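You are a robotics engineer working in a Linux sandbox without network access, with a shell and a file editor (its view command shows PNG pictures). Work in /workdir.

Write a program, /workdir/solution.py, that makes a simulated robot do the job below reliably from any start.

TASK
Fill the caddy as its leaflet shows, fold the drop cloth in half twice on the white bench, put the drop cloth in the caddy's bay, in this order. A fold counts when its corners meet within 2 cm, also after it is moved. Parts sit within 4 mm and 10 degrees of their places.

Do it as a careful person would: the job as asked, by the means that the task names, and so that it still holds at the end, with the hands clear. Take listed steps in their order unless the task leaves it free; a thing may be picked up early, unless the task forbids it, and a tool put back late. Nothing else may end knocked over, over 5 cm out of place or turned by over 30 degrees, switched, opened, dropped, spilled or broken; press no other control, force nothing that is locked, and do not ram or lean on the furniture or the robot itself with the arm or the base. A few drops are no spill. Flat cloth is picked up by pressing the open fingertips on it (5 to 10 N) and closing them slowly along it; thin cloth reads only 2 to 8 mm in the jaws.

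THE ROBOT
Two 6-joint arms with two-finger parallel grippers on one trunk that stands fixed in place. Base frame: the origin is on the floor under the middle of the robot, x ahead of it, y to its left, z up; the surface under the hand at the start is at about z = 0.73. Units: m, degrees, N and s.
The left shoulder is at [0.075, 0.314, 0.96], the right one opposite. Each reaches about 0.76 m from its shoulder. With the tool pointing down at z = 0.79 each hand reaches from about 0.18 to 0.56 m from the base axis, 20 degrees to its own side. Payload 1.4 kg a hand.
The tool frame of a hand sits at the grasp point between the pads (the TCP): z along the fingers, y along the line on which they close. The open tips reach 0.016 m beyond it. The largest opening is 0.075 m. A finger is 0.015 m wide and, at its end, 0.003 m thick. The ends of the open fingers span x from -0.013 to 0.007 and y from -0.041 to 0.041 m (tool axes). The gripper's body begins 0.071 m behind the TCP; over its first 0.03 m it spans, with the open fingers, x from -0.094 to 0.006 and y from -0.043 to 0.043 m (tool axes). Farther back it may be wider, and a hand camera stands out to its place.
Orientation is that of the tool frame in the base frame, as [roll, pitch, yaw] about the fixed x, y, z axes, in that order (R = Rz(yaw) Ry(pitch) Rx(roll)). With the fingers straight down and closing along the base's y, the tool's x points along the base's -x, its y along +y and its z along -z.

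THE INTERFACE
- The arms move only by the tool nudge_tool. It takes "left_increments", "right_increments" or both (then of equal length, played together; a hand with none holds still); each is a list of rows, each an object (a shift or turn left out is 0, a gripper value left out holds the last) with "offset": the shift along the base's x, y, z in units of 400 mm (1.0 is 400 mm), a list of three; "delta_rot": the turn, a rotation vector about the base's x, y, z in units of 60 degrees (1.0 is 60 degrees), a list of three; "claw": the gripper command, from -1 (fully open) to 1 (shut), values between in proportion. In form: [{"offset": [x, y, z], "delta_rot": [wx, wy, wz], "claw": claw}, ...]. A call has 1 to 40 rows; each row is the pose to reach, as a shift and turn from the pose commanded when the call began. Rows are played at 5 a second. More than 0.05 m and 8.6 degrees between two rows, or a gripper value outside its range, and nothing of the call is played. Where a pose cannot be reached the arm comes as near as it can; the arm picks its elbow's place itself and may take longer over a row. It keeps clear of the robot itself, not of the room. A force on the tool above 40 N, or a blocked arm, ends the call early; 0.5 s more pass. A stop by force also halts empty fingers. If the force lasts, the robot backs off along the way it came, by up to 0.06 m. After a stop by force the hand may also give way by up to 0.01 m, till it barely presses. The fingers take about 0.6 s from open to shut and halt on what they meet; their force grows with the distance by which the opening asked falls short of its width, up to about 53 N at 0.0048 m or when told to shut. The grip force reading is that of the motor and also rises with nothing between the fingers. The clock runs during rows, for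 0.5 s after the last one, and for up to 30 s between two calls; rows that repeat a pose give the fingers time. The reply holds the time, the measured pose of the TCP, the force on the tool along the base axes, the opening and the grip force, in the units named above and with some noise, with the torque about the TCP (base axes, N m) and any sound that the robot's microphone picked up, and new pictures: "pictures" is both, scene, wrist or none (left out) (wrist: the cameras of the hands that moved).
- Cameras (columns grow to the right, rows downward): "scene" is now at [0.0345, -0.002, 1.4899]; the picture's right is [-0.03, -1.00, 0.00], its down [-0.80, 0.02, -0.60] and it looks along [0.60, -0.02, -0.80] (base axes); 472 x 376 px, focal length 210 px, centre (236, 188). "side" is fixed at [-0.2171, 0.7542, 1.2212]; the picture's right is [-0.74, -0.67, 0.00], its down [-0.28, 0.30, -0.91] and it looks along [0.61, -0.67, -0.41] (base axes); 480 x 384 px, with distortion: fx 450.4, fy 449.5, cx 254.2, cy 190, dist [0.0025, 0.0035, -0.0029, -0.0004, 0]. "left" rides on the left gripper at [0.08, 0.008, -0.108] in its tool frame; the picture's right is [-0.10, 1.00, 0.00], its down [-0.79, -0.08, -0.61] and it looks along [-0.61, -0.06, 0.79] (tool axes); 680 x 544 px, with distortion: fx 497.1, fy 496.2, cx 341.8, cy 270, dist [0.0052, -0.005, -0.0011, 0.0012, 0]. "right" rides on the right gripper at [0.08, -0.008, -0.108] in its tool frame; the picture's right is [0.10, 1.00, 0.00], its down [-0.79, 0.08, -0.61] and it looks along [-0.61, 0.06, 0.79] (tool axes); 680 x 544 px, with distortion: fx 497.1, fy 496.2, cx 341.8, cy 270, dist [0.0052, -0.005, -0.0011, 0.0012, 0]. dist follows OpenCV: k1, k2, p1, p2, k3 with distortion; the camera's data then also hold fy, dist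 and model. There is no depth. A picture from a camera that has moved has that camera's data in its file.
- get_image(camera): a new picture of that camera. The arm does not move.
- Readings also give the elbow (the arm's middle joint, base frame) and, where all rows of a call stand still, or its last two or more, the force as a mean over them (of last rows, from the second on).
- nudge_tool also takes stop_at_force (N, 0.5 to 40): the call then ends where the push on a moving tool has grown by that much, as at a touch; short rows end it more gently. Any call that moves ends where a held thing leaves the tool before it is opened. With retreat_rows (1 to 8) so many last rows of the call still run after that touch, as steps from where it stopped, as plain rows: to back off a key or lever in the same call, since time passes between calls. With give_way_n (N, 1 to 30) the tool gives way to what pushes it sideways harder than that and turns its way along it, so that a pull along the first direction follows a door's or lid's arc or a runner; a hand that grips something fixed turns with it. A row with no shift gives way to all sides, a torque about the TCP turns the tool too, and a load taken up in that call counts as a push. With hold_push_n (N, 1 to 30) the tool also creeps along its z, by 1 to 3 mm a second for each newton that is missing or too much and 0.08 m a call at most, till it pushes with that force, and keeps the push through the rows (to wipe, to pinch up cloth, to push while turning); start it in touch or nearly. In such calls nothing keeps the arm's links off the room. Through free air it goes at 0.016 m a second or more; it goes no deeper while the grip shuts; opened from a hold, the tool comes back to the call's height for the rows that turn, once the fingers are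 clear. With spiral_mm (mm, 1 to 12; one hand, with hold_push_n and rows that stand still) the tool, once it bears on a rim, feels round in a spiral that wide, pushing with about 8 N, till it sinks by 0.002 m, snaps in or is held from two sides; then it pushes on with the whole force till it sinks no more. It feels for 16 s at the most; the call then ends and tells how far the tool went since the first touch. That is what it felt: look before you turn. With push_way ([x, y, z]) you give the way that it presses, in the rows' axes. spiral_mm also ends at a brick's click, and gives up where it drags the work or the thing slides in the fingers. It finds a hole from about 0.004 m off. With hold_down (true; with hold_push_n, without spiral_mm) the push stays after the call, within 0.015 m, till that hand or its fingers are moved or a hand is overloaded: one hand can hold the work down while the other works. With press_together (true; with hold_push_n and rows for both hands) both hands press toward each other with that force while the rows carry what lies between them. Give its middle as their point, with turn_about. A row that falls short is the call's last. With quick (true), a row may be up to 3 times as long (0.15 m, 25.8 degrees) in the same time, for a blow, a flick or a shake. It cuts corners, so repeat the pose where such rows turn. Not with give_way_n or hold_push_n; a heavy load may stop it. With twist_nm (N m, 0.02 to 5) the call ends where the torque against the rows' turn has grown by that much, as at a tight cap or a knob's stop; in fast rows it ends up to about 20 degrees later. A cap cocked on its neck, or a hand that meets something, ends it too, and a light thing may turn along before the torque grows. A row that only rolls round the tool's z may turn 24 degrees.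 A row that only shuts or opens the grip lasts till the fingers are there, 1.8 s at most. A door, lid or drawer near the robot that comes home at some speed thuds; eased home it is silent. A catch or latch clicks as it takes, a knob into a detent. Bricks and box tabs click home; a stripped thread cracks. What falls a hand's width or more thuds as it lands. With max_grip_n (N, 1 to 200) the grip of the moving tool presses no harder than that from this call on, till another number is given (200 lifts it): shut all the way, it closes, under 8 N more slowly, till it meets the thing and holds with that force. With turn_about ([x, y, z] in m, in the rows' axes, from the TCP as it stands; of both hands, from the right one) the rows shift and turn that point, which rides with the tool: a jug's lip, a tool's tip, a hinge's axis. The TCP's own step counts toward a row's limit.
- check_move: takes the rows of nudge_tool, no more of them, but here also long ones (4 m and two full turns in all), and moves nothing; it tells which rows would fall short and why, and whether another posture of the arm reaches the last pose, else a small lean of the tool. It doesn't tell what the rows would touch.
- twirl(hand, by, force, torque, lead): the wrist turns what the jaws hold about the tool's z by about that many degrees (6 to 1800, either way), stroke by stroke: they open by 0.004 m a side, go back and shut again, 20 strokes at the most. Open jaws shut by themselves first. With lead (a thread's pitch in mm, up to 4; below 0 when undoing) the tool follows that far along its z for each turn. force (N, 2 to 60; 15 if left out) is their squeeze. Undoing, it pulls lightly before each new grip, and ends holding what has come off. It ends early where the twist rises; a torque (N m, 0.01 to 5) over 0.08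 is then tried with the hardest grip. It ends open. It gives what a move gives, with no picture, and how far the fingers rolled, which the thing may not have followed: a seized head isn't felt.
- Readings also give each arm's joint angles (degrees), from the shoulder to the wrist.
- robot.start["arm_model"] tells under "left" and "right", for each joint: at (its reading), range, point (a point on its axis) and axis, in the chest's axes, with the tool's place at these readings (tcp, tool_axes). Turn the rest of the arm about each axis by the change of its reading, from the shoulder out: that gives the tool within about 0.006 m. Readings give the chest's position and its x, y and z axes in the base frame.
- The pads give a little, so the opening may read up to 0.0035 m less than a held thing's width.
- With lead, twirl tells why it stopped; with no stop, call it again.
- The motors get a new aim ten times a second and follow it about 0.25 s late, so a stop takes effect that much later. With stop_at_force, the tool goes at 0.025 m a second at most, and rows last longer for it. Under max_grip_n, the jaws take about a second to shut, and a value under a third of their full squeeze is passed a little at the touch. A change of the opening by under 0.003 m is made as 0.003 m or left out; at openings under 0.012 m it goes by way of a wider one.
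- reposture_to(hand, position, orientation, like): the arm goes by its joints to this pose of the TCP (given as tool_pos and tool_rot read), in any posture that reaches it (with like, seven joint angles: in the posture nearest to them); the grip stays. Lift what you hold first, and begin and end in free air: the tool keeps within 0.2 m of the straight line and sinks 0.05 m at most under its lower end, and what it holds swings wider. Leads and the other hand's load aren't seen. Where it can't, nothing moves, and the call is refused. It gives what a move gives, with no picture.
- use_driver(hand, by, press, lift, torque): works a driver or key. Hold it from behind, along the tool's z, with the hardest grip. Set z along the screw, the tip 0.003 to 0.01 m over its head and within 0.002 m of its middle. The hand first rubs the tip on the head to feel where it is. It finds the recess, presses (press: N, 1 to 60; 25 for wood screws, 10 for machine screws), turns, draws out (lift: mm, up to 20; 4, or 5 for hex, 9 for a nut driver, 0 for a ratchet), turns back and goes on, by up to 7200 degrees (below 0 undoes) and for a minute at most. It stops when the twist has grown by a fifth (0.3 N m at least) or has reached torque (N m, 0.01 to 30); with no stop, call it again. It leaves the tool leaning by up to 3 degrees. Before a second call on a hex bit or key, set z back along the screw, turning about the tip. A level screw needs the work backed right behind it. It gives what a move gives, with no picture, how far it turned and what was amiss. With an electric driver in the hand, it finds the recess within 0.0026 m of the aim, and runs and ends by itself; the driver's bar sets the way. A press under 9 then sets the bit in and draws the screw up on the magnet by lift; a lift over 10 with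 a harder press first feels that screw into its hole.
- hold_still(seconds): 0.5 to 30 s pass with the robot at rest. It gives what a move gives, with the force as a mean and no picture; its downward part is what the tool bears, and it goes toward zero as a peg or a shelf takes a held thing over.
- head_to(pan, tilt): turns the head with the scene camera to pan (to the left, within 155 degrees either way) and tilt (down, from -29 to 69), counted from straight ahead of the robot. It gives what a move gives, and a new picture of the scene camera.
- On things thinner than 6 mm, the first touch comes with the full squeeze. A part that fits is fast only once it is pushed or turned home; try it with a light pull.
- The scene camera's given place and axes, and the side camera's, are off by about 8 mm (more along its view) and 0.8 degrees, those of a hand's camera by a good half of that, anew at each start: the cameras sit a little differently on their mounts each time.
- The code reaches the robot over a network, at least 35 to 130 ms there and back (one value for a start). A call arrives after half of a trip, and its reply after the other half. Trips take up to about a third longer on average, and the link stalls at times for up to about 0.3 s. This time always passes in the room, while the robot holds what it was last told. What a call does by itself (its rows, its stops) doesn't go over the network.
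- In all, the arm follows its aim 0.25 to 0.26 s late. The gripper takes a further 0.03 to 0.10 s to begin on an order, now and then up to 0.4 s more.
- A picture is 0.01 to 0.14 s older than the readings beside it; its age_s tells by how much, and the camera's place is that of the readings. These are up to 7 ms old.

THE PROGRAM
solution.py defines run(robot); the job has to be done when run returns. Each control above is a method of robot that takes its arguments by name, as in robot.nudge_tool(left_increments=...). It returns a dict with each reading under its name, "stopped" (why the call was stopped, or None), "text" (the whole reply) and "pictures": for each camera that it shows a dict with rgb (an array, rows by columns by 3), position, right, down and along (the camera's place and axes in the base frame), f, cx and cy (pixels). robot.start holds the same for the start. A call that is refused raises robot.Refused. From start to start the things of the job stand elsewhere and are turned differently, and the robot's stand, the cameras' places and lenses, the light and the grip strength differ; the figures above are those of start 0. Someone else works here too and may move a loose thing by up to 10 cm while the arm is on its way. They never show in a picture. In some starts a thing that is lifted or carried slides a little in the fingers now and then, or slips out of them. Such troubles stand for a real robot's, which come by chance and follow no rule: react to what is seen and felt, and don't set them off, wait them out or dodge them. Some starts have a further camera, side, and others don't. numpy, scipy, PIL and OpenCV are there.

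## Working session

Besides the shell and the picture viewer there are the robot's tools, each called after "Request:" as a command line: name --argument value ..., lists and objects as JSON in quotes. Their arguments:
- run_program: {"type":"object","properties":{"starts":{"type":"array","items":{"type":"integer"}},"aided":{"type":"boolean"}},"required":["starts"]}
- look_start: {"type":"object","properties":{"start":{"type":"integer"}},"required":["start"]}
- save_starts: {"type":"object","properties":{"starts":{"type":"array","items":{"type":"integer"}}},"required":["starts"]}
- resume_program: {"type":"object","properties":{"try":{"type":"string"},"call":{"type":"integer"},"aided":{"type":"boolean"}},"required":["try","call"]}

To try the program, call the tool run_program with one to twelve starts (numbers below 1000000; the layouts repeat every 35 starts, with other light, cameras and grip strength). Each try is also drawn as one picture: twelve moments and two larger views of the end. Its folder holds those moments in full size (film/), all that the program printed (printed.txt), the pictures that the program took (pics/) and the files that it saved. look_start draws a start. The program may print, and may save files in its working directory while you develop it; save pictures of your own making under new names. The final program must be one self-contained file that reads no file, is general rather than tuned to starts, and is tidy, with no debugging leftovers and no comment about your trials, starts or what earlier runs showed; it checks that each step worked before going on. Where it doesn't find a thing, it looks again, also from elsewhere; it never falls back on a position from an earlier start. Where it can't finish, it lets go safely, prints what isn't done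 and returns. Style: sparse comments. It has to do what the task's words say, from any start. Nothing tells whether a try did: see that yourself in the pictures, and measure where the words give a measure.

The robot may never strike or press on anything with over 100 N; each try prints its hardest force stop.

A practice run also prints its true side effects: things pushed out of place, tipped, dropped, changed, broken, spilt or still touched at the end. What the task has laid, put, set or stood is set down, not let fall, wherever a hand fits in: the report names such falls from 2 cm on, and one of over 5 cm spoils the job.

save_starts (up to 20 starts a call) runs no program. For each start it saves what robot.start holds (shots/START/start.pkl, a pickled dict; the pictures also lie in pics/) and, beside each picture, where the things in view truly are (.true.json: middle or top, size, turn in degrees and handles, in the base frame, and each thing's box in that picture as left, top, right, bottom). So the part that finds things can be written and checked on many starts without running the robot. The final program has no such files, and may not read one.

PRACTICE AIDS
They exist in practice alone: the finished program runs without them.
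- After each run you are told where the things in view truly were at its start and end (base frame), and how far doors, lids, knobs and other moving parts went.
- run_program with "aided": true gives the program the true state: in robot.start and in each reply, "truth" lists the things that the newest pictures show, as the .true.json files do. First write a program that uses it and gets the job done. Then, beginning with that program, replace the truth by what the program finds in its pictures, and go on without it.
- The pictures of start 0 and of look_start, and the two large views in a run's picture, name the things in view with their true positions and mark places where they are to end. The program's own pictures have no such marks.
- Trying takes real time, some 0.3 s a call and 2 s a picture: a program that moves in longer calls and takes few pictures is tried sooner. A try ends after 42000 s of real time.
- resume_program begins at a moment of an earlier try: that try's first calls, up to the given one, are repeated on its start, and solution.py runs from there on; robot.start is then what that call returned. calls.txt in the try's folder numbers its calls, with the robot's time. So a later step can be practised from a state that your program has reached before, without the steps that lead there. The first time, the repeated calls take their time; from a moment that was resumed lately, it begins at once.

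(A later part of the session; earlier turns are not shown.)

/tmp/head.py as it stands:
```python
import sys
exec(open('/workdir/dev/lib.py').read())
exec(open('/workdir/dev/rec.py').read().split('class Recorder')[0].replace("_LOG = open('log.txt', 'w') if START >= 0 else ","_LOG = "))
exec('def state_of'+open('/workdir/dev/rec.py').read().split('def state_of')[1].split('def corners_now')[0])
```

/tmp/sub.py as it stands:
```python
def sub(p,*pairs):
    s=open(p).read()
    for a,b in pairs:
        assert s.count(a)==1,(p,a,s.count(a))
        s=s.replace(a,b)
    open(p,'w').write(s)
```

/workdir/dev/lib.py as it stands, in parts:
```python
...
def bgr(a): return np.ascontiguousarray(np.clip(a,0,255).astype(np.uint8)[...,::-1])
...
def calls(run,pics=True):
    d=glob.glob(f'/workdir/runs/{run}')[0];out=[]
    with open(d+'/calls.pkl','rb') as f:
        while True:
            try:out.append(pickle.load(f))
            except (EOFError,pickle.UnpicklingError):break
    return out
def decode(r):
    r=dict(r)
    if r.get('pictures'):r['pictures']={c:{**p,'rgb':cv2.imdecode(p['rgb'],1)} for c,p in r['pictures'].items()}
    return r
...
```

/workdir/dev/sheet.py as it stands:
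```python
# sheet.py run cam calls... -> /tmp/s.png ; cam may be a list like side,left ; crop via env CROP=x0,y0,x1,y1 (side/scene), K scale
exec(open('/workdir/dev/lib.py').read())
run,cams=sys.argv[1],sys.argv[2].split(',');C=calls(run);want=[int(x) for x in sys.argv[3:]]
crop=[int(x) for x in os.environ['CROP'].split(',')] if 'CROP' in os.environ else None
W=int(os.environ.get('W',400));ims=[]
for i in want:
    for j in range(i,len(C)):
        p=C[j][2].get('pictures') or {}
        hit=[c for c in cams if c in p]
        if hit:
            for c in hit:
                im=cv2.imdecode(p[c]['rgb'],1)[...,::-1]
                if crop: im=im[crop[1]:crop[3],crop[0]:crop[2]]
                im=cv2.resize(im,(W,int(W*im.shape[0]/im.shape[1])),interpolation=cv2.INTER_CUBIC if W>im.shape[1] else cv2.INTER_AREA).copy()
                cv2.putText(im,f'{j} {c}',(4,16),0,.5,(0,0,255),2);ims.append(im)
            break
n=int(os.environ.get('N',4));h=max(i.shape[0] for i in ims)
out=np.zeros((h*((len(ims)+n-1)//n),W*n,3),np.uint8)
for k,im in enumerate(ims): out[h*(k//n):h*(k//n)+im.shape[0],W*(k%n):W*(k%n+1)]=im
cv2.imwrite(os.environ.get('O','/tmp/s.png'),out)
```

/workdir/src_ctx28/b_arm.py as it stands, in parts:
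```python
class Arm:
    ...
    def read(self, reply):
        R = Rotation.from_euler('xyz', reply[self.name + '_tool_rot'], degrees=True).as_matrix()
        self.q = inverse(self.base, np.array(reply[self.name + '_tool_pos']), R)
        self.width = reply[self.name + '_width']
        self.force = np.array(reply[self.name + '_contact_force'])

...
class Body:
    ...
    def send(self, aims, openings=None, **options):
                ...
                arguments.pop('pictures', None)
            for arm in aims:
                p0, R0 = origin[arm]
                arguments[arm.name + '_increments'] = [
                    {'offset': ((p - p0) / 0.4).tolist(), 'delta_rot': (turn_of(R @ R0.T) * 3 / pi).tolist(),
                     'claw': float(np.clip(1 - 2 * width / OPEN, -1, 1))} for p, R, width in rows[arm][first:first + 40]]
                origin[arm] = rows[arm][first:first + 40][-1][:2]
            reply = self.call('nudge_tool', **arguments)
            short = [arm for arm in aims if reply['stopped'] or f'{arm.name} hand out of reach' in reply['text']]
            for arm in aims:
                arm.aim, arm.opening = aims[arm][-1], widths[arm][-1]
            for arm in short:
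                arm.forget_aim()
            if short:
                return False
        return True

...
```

```bash
cd /workdir; cat > /tmp/b1.py <<'E'
exec(open("/tmp/head.py").read())
for s in (1,2,7,12,10,8,19):
    c=calls(f'039_start{s}')
    print('==',s,len(c))
    idx=[i for i,(n,k,r) in enumerate(c) if n=='nudge_tool' and (r.get('stopped') or 'reach' in r['text'] or 'short' in r['text'])]
    for i in idx[-3:]:
        n,k,r=c[i]; print(i,r['stopped'],[l for l in r['text'].split('\n') if not any(l.startswith(x) for x in ('left_','right_','chest','head','time'))][:6])
    for i in [i for i,(n,k,r) in enumerate(c) if n=='nudge_tool'][-2:]:
        n,k,r=c[i]; print(' ',i,len(k.get('left_increments',[])),r['left_tool_pos'],r['right_tool_pos'],r['left_contact_force'],r['right_contact_force'],r['left_width'],r['right_width'], r['right_joint angles'], r['left_joint angles'])
E
OMP_NUM_THREADS=1 python /tmp/b1.py | cut -c1-600
```

```text
== 1 129
118 stopped in row 9 (right hand): the held thing left the tool; the commanded pose is now the measured one ["right joints allow a turn about the tool's z of: [230.0, 0.0]", 'stopped in row 9 (right hand): the held thing left the tool; the commanded pose is now the measured one']
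  124 8 [0.3469, -0.0562, 0.7908] [0.42, -0.1531, 0.7549] [3.6, -3.5, -3.3] [0.5, -0.2, -2.9] 0.0032 0.0022 [18.6, 44.8, 0.0, 95.1, 48.6, 67.8, -109.3] [50.5, 32.9, 0.0, 114.2, -4.3, 87.1, -4.4]
  127 12 [0.3792, -0.0923, 0.9332] [0.417, -0.1576, 0.8994] [0.9, -0.3, -2.8] [0.7, -1.1, -2.7] 0.0032 0.0019 [19.4, 27.0, 0.0, 88.3, 68.1, 70.4, -104.9] [50.2, 21.3, 0.0, 100.9, 9.5, 87.3, -2.8]
== 2 105
31 stopped in row 9 (left hand): the held thing left the tool; the commanded pose is now the measured one ["left joints allow a turn about the tool's z of: [40.0, -200.0]", "right joints allow a turn about the tool's z of: [190.0, -50.0]", 'stopped in row 9 (left hand): the held thing left the tool; the commanded pose is now the measured one']
84 stopped in row 8 (left hand): the held thing left the tool; the commanded pose is now the measured one ["left joints allow a turn about the tool's z of: [100.0, -140.0]", 'stopped in row 8 (left hand): the held thing left the tool; the commanded pose is now the measured one']
94 stopped in row 8 (right hand): the held thing left the tool; the commanded pose is now the measured one ["right joints allow a turn about the tool's z of: [230.0, -10.0]", 'stopped in row 8 (right hand): the held thing left the tool; the commanded pose is now the measured one']
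  100 8 [0.3928, -0.0066, 0.7839] [0.4511, -0.1194, 0.7531] [3.4, -3.6, -3.4] [0.5, 0.5, -2.8] 0.0036 0.0028 [21.0, 51.8, 0.0, 82.2, 52.5, 66.1, -106.3] [40.7, 34.5, 0.0, 111.6, 0.5, 81.1, -13.8]
  103 13 [0.4294, -0.0403, 0.9192] [0.4501, -0.1228, 0.8988] [-0.5, -1.4, -3.3] [1.2, 0.4, -2.6] 0.0036 0.0028 [20.8, 38.9, 0.0, 70.1, 75.1, 66.4, -100.2] [40.5, 24.2, 0.0, 97.6, 14.7, 80.1, -13.7]
== 7 97
86 stopped in row 9 (right hand): the held thing left the tool; the commanded pose is now the measured one ["right joints allow a turn about the tool's z of: [230.0, -10.0]", 'stopped in row 9 (right hand): the held thing left the tool; the commanded pose is now the measured one']
  92 8 [0.3508, 0.0067, 0.7939] [0.4366, -0.0857, 0.7533] [3.3, -1.9, -3.6] [-1.0, -0.7, -1.7] 0.0035 0.0022 [24.7, 53.5, 0.0, 79.3, 55.3, 63.4, -107.4] [44.3, 24.8, 0.0, 129.4, -14.2, 85.4, -8.1]
  95 11 [0.3814, -0.0223, 0.9355] [0.4338, -0.0911, 0.8934] [1.2, 0.3, -3.8] [-0.2, -0.6, -2.1] 0.0035 0.0022 [24.2, 38.8, 0.0, 71.9, 73.2, 62.8, -99.4] [43.8, 10.0, 0.0, 116.4, 3.5, 84.5, -7.3]
== 12 149
138 stopped in row 9 (right hand): the held thing left the tool; the commanded pose is now the measured one ["right joints allow a turn about the tool's z of: [90.0, 0.0]", 'stopped in row 9 (right hand): the held thing left the tool; the commanded pose is now the measured one']
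  144 8 [0.3965, 0.0283, 0.789] [0.4652, -0.088, 0.7568] [4.5, -3.4, -2.8] [-0.2, 0.5, -2.0] 0.0032 0.0018 [23.1, 61.0, 0.0, 63.9, 65.6, 63.7, -108.2] [36.1, 29.6, 0.0, 120.6, -6.6, 78.9, -14.8]
  147 12 [0.4279, 0.0048, 0.9255] [0.4616, -0.0951, 0.895] [-0.2, -0.1, -3.5] [0.0, 0.5, -2.6] 0.0032 0.0018 [24.0, 40.3, 0.0, 68.4, 70.4, 67.4, -95.8] [35.8, 15.0, 0.0, 112.0, 4.3, 78.0, -13.1]
== 10 113
110 None ['right hand out of reach, approached as far as the arm can: row 1 (row 1: joint 4 at its end (1 is at the shoulder); short by 0.026 m and 4.0 degrees)', "left joints allow a turn about the tool's z of: [0.0, -70.0]", "right joints allow a turn about the tool's z of: [0.0, 0.0]"]
111 None ['left hand out of reach, approached as far as the arm can: row 1 (row 1: the arm would meet the other arm; short by 0.022 m and 4.0 degrees)', "left joints allow a turn about the tool's z of: [0.0, -70.0]", "right joints allow a turn about the tool's z of: [0.0, 0.0]"]
112 None ['right hand out of reach, approached as far as the arm can: row 1 (row 1: joint 4 at its end (1 is at the shoulder); short by 0.027 m and 2.0 degrees)', "left joints allow a turn about the tool's z of: [20.0, -70.0]", "right joints allow a turn about the tool's z of: [0.0, 0.0]"]
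  111 12 [0.3427, -0.0874, 0.9192] [0.5238, -0.0638, 0.9125] [1.9, 5.5, -1.2] [-10.9, -3.9, -3.1] 0.0023 0.0019 [25.3, 55.4, 0.0, 38.0, 82.3, 71.1, -111.8] [56.4, 20.9, 0.0, 100.9, 19.5, 107.3, 42.0]
  112 12 [0.343, -0.0871, 0.9149] [0.5249, -0.0639, 0.9144] [0.4, 5.6, -0.9] [-4.1, 0.5, -3.8] 0.0023 0.0019 [25.2, 55.4, 0.0, 37.6, 82.4, 71.1, -111.8] [56.4, 21.5, 0.0, 100.7, 19.7, 107.3, 42.0]
== 8 150
  148 0 [0.1636, 0.6183, 0.9902] [0.4097, -0.2802, 0.9456] [0.5, 0.5, -1.2] [-6.4, 0.7, -1.2] 0.0246 0.075 [3.7, 28.0, 0.0, 77.4, 74.9, 90.5, -2.6] [-71.8, 17.2, 0.0, 81.6, 74.3, 90.7, 1.2]
  149 0 [0.1635, 0.6183, 0.9904] [0.158, -0.6106, 0.981] [0.6, 0.9, -1.6] [3.0, -6.5, 2.5] 0.0246 0.075 [-71.3, 16.3, 0.0, 85.0, 73.2, 91.5, -3.3] [-71.8, 17.2, 0.0, 81.6, 74.3, 90.7, 1.2]
== 19 129
  127 0 [0.1702, 0.61, 0.9876] [0.4265, -0.4383, 0.9491] [0.8, 1.2, -1.8] [7.7, -2.0, 2.0] 0.0243 0.0748 [-20.7, 36.6, 0.0, 62.9, 78.9, 90.8, 2.9] [-69.9, 17.5, 0.0, 81.9, 75.3, 91.5, 2.2]
  128 0 [0.1704, 0.6102, 0.988] [0.1619, -0.6002, 0.9863] [0.2, 0.9, -0.8] [2.3, -5.2, 2.1] 0.0243 0.0748 [-71.5, 14.4, 0.0, 86.2, 73.9, 90.2, 2.8] [-69.9, 17.4, 0.0, 81.9, 75.3, 91.5, 2.2]
```

```bash
cd /workdir; cat > /tmp/b1.py <<'E'
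exec(open("/tmp/head.py").read())
for s in (1,2,3,5,7,8,10,12,13,15,16,19):
    c=calls(f'039_start{s}')
    idx=[i for i,(n,k,r) in enumerate(c) if n=='nudge_tool' and r.get('stopped')]
    print('==',s,[(i,c[i][2]['stopped'][11:30], 'L' if c[i][1].get('left_increments') else '', 'R' if c[i][1].get('right_increments') else '', c[i][2]['left_width'],c[i][2]['right_width'], c[i-1][2]['left_contact_force'][2], c[i][2]['left_contact_force'][2], c[i-1][2]['right_contact_force'][2], c[i][2]['right_contact_force'][2]) for i in idx])
E
OMP_NUM_THREADS=1 python /tmp/b1.py | cut -c1-700; for s in 16 10 1 12; do echo == $s; sed -n '/located Half/,$p' runs/039_start$s/log.txt | grep -E "located Half| led | set l|pinched| bench |BAY|Trouble" | cut -c1-170 | head -16; done
```

```text
== 16
   >> 49 t91 located Half [ 0.343   0.0221 -0.9223] share 0.88 [[1.4,3.2],[2.4,1.0],[5.8,-2.8],[7.4,1.2]] xo,e [4.7,-2.9]
   >> 80 t135 set l seen [0.2,0.6,2.8] read [-0.5,0.1,0.3] F 12 w 42.0
   >> 81 t149 led w [2.2,43.1] moved [[-9,-19],[-9,17],[-3,6],[-3,-4]]
   >> 90 t164 led w [2.2,43.1] moved [[1,2],[-2,5],[-4,7],[-8,-16]]
   >> 99 t178 led w [4.1,43.1] moved [[-4,-9],[-3,8],[1,-2],[-5,-15]]
   >> 102 t182 led w [4.1,2.1] moved [[8,3],[11,-3],[14,-2],[5,2]]
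   >> 106 t185 pinched w [3.9,2.1] moved [[-1,-1],[-3,4],[0,0],[1,-1]]
   >> 119 t212 bench  w [35.8,23.9] 40 [[1,10,-1],[-13,6,1],[12,-26,0],[-1,10,1]] z 1
    raise Trouble('the fingers do not get all corners of the cloth')
<run_path>.Trouble: the fingers do not get all corners of the cloth
== 10
   >> 46 t101 located Half [ 0.3623  0.0901 -1.2526] share 0.87 [[0.6,2.3],[6.6,-1.5],[10.1,-3.7],[8.2,-0.3]] xo,e [5.5,-2.4]
   >> 76 t140 set l seen [4.6,2.4,2.4] read [0.9,-0.0,0.7] F 11 w 42.2
   >> 83 t147 set l seen [-0.3,-0.6,2.4] read [-3.5,-3.1,0.8] F 11 w 42.2
   >> 84 t149 led w [24.7,43.3] moved [[-6,-11],[-4,9],[-3,7],[-4,-6]]
   >> 87 t151 led w [24.7,25.1] moved [[3,0],[7,1],[5,0],[2,0]]
   >> 92 t157 led w [2.3,1.9] moved [[3,-8],[2,6],[7,-3],[9,3]]
   >> 95 t160 led w [41.4,1.9] moved [[4,5],[6,-7],[6,-6],[-1,-2]]
   >> 100 t171 led w [4.2,1.9] moved [[-6,-9],[-4,7],[-4,3],[-3,-4]]
   >> 104 t174 pinched w [2.3,1.9] moved [[-7,0],[20,2],[23,4],[-7,1]]
== 1
   >> 49 t97 located Half [ 0.3169  0.0006 -0.9442] share 0.91 [[1.8,1.7],[3.8,-1.7],[6.0,-2.1],[6.2,1.0]] xo,e [3.3,-0.5]
   >> 79 t138 set l seen [4.9,-1.6,2.3] read [3.4,-0.5,2.2] F 14 w 41.9
   >> 86 t146 set l seen [8.2,-1.3,3.5] read [-0.2,1.5,2.0] F 11 w 41.9
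   >> 93 t153 set l seen [2.8,-2.5,2.5] read [-5.8,2.1,1.9] F 11 w 41.9
   >> 100 t161 set l seen [-8.8,1.3,3.1] read [-8.1,1.8,1.8] F 12 w 41.9
   >> 107 t169 set l seen [-3.0,2.8,2.9] read [-2.9,2.3,1.9] F 12 w 41.9
   >> 114 t176 set l seen [0.9,1.0,2.8] read [-1.5,0.6,1.9] F 12 w 41.9
   >> 115 t180 led w [3.2,43.2] moved [[-10,-19],[-11,19],[-10,18],[-10,-17]]
   >> 120 t192 led w [3.2,2.2] moved [[9,1],[13,-2],[11,-2],[8,1]]
   >> 124 t196 pinched w [3.2,2.2] moved [[8,-22],[6,31],[4,23],[7,-21]]
== 12
   >> 71 t112 located Half [ 0.3656  0.069  -0.9611] share 0.89 [[1.7,1.5],[3.7,-2.0],[8.7,-1.9],[8.9,1.4]] xo,e [6.1,0.0]
   >> 101 t151 set l seen [4.1,2.7,2.9] read [1.8,2.0,1.5] F 13 w 42.0
   >> 108 t159 set l seen [3.3,-1.7,2.7] read [0.1,-0.3,1.8] F 10 w 42.0
   >> 115 t166 set l seen [3.3,-3.0,2.7] read [-2.0,-0.1,1.5] F 11 w 42.0
   >> 122 t173 set l seen [3.9,-0.1,2.8] read [-4.3,-0.2,1.1] F 12 w 42.0
   >> 129 t180 set l seen [-6.3,-0.1,2.9] read [-8.0,1.1,1.2] F 13 w 42.0
   >> 134 t186 set l seen [2.2,-0.1,2.5] read [-2.7,2.8,1.6] F 12 w 42.0
   >> 135 t189 led w [3.2,43.2] moved [[-6,-16],[-9,24],[-10,20],[-7,-16]]
   >> 140 t196 led w [3.2,2.0] moved [[11,2],[11,-2],[10,-2],[10,2]]
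   >> 144 t200 pinched w [3.2,1.8] moved [[10,-3],[9,63],[6,64],[9,-15]]Traceback (most recent call last):
  File "/tmp/b1.py", line 5, in <module>
    print('==',s,[(i,c[i][2]['stopped'][11:30], 'L' if c[i][1].get('left_increments') else '', 'R' if c[i][1].get('right_increments') else '', c[i][2]['left_width'],c[i][2]['right_width'], c[i-1][2]['left_contact_force'][2], c[i][2]['left_contact_force'][2], c[i-1][2]['right_contact_force'][2], c[i][2]['right_contact_force'][2]) for i in idx])
                                                                                                                                                                                             ~~~~~~~~~^^^^^^^^^^^^^^^^^^^^^^
KeyError: 'left_contact_force'
```

```bash
cd /workdir; cat > /tmp/b1.py <<'E'
exec(open("/tmp/head.py").read())
for s in (1,2,3,5,7,8,10,12,13,15,16,19):
    c=[(i,x) for i,x in enumerate(calls(f'039_start{s}')) if x[0]=='nudge_tool']
    out=[]
    for j,(i,(n,k,r)) in enumerate(c):
        if r.get('stopped'):
            b=c[j-1][1][2]
            out.append((i,r['stopped'][11:30], ('L' if k.get('left_increments') else '')+('R' if k.get('right_increments') else ''), r['left_width'],r['right_width'], 'Fl',b['left_contact_force'][2], r['left_contact_force'][2], 'Fr',b['right_contact_force'][2], r['right_contact_force'][2]))
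    print('==',s,out)
E
OMP_NUM_THREADS=1 python /tmp/b1.py | cut -c1-700
```

```text
== 1 [(118, 'row 9 (right hand):', 'R', 0.0032, 0.0054, 'Fl', 11.6, 3.1, 'Fr', 12.9, 2.5)]
== 2 [(31, 'row 9 (left hand): ', 'LR', 0.0045, 0.0034, 'Fl', 10.4, 1.8, 'Fr', 6.8, 2.5), (84, 'row 8 (left hand): ', 'L', 0.0078, 0.0431, 'Fl', 11.9, 2.5, 'Fr', -1.3, -0.5), (94, 'row 8 (right hand):', 'R', 0.0039, 0.0126, 'Fl', 14.7, 3.4, 'Fr', 13.9, 2.2)]
== 3 []
== 5 []
== 7 [(86, 'row 9 (right hand):', 'R', 0.0035, 0.0064, 'Fl', 14.4, 3.8, 'Fr', 11.9, 1.4)]
== 8 []
== 10 [(90, 'row 4 (left hand): ', 'LR', 0.0122, 0.0087, 'Fl', 12.8, 2.2, 'Fr', 10.0, 3.3), (98, 'row 6 (left hand): ', 'L', 0.0148, 0.0019, 'Fl', 12.4, 4.2, 'Fr', 13.4, 3.7)]
== 12 [(138, 'row 9 (right hand):', 'R', 0.0032, 0.0052, 'Fl', 12.3, 3.1, 'Fr', 12.1, 2.0)]
== 13 []
== 15 []
== 16 []
== 19 []
```

```bash
cd /workdir; grep -n "pictures\|def " dev/sheet.py | head; ls runs/039_start16/pics | head -50 | tr '\n' ' '; ls runs/039_start10/pics | tr '\n' ' '
```

```text
8:        p=C[j][2].get('pictures') or {}
000_left.json 000_left.png 000_right.json 000_right.png 000_scene.json 000_scene.png 000_side.json 000_side.png 002_scene.json 002_scene.png 003_left.json 003_left.png 003_right.json 003_right.png 014_left.json 014_left.png 023_left.json 023_left.png 029_left.json 029_left.png 035_right.json 035_right.png 042_right.json 042_right.png 045_left.json 045_left.png 046_side.json 046_side.png 051_side.json 051_side.png 056_side.json 056_side.png 062_left.json 062_left.png 072_right.json 072_right.png 080_right.json 080_right.png 087_right.json 087_right.png 093_right.json 093_right.png 099_left.json 099_left.png 102_left.json 102_left.png 103_side.json 103_side.png 112_left.json 112_left.png 000_left.json 000_left.png 000_right.json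 000_right.png 000_scene.json 000_scene.png 000_side.json 000_side.png 002_scene.json 002_scene.png 003_left.json 003_left.png 003_right.json 003_right.png 014_left.json 014_left.png 022_left.json 022_left.png 028_right.json 028_right.png 036_right.json 036_right.png 039_left.json 039_left.png 040_side.json 040_side.png 046_side.json 046_side.png 052_side.json 052_side.png 059_left.json 059_left.png 069_right.json 069_right.png 077_right.json 077_right.png 083_right.json 083_right.png 089_right.json 089_right.png 095_left.json 095_left.png 103_left.json 103_left.png 105_left.json 105_left.png 106_side.json 106_side.png 109_left.json 109_left.png 110_side.json 110_side.png 114_left.json 114_left.png 115_side.json 115_side.png 118_left.json 118_left.png 119_side.json 119_side.png 124_left.json 124_left.png 125_side.json 125_side.png 128_left.json 128_left.png 129_side.json 129_side.png 131_side.json 131_side.png 
```

```bash
cd /workdir; cat > /tmp/e.py <<'E'
exec(open('/tmp/sub.py').read())
sub('src/b_arm.py',("""            short = [arm for arm in aims if reply['stopped'] or f'{arm.name} hand out of reach' in reply['text']]
""","""            short = [arm for arm in self.arms if reply['stopped'] or f'{arm.name} hand out of reach' in reply['text']]
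"""))
E
python /tmp/e.py; cat dev/sheet.py; grep -n "^def fingertips_on" -A60 src/*.py | cut -d- -f3- | head -80
```

```text
# sheet.py run cam calls... -> /tmp/s.png ; cam may be a list like side,left ; crop via env CROP=x0,y0,x1,y1 (side/scene), K scale
exec(open('/workdir/dev/lib.py').read())
run,cams=sys.argv[1],sys.argv[2].split(',');C=calls(run);want=[int(x) for x in sys.argv[3:]]
crop=[int(x) for x in os.environ['CROP'].split(',')] if 'CROP' in os.environ else None
W=int(os.environ.get('W',400));ims=[]
for i in want:
    for j in range(i,len(C)):
        p=C[j][2].get('pictures') or {}
        hit=[c for c in cams if c in p]
        if hit:
            for c in hit:
                im=cv2.imdecode(p[c]['rgb'],1)[...,::-1]
                if crop: im=im[crop[1]:crop[3],crop[0]:crop[2]]
                im=cv2.resize(im,(W,int(W*im.shape[0]/im.shape[1])),interpolation=cv2.INTER_CUBIC if W>im.shape[1] else cv2.INTER_AREA).copy()
                cv2.putText(im,f'{j} {c}',(4,16),0,.5,(0,0,255),2);ims.append(im)
            break
n=int(os.environ.get('N',4));h=max(i.shape[0] for i in ims)
out=np.zeros((h*((len(ims)+n-1)//n),W*n,3),np.uint8)
for k,im in enumerate(ims): out[h*(k//n):h*(k//n)+im.shape[0],W*(k%n):W*(k%n+1)]=im
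cv2.imwrite(os.environ.get('O','/tmp/s.png'),out)
src/d_marks.py:286:def fingertips_on(cloth, view, height):
    """Where on the cloth the fingertips press, at that height over the bench, as their camera shows it; or None."""
    p, R = view.tool()
    tip = p + R @ TIP
    patch, trials = Patch(cloth, view, tip), []
    for sag in about(R[:, 1], radians(np.arange(-4, 4.1, 0.5))):
        trial = copy(view)
        trial.p, trial.R = at_height(tip, BENCH + height + 0.0055 * abs(R[2, 0])) + sag @ (view.p - tip), sag @ view.R
        trials.append((*sweep(patch, [trial], 0.014, 0.002, radians([-1.5, 0, 1.5]), 3)[0], trial))
    score, patch, view = max(trials, key=lambda trial: trial[0])
    fitting, visible = fit_camera(view, patch.edges(view), (4, 3, 2), 0.008, 0.002)
    log('   GAPS tips score %.0f fitting %d of %d' % (score, fitting, visible))  #D
    eye, axes = view.arm.eye
    return patch.local(view.p + view.R @ axes.T @ (TIP - eye)) if fitting > max(0.25 * visible, 12) else None
```

```bash
cd /workdir; cat > /tmp/v.py <<'E'
exec(open("/tmp/head.py").read())
ims=[]
for s,ns in ((16,(49,80,82)),(10,(46,83,93)),(7,(0,0,0))):
    c=calls(f'039_start{s}')
    if s==7:
        L=[i for i,(n,k,r) in enumerate(c) if 'left' in (r.get('pictures') or {})]; print(L); ns=[i for i in L if i>35][:1]+[i for i in L if 60<i<86][-2:]
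    for n in ns:
        j=min((i for i,(nn,k,r) in enumerate(c) if 'left' in (r.get('pictures') or {})),key=lambda i:abs(i-n))
        im=bgr(decode(c[j][2])['pictures']['left']['rgb']); im=cv2.resize(im,(520,416)); cv2.putText(im,f'{s}:{j}',(5,20),0,.7,(0,0,255),2); ims.append(im)
cv2.imwrite('/tmp/v.png',np.vstack([np.hstack(ims[i:i+3]) for i in (0,3,6)]))
E
OMP_NUM_THREADS=1 python /tmp/v.py
```

```text
[0, 3, 11, 38, 51, 69, 76, 82, 84, 89, 93]
```

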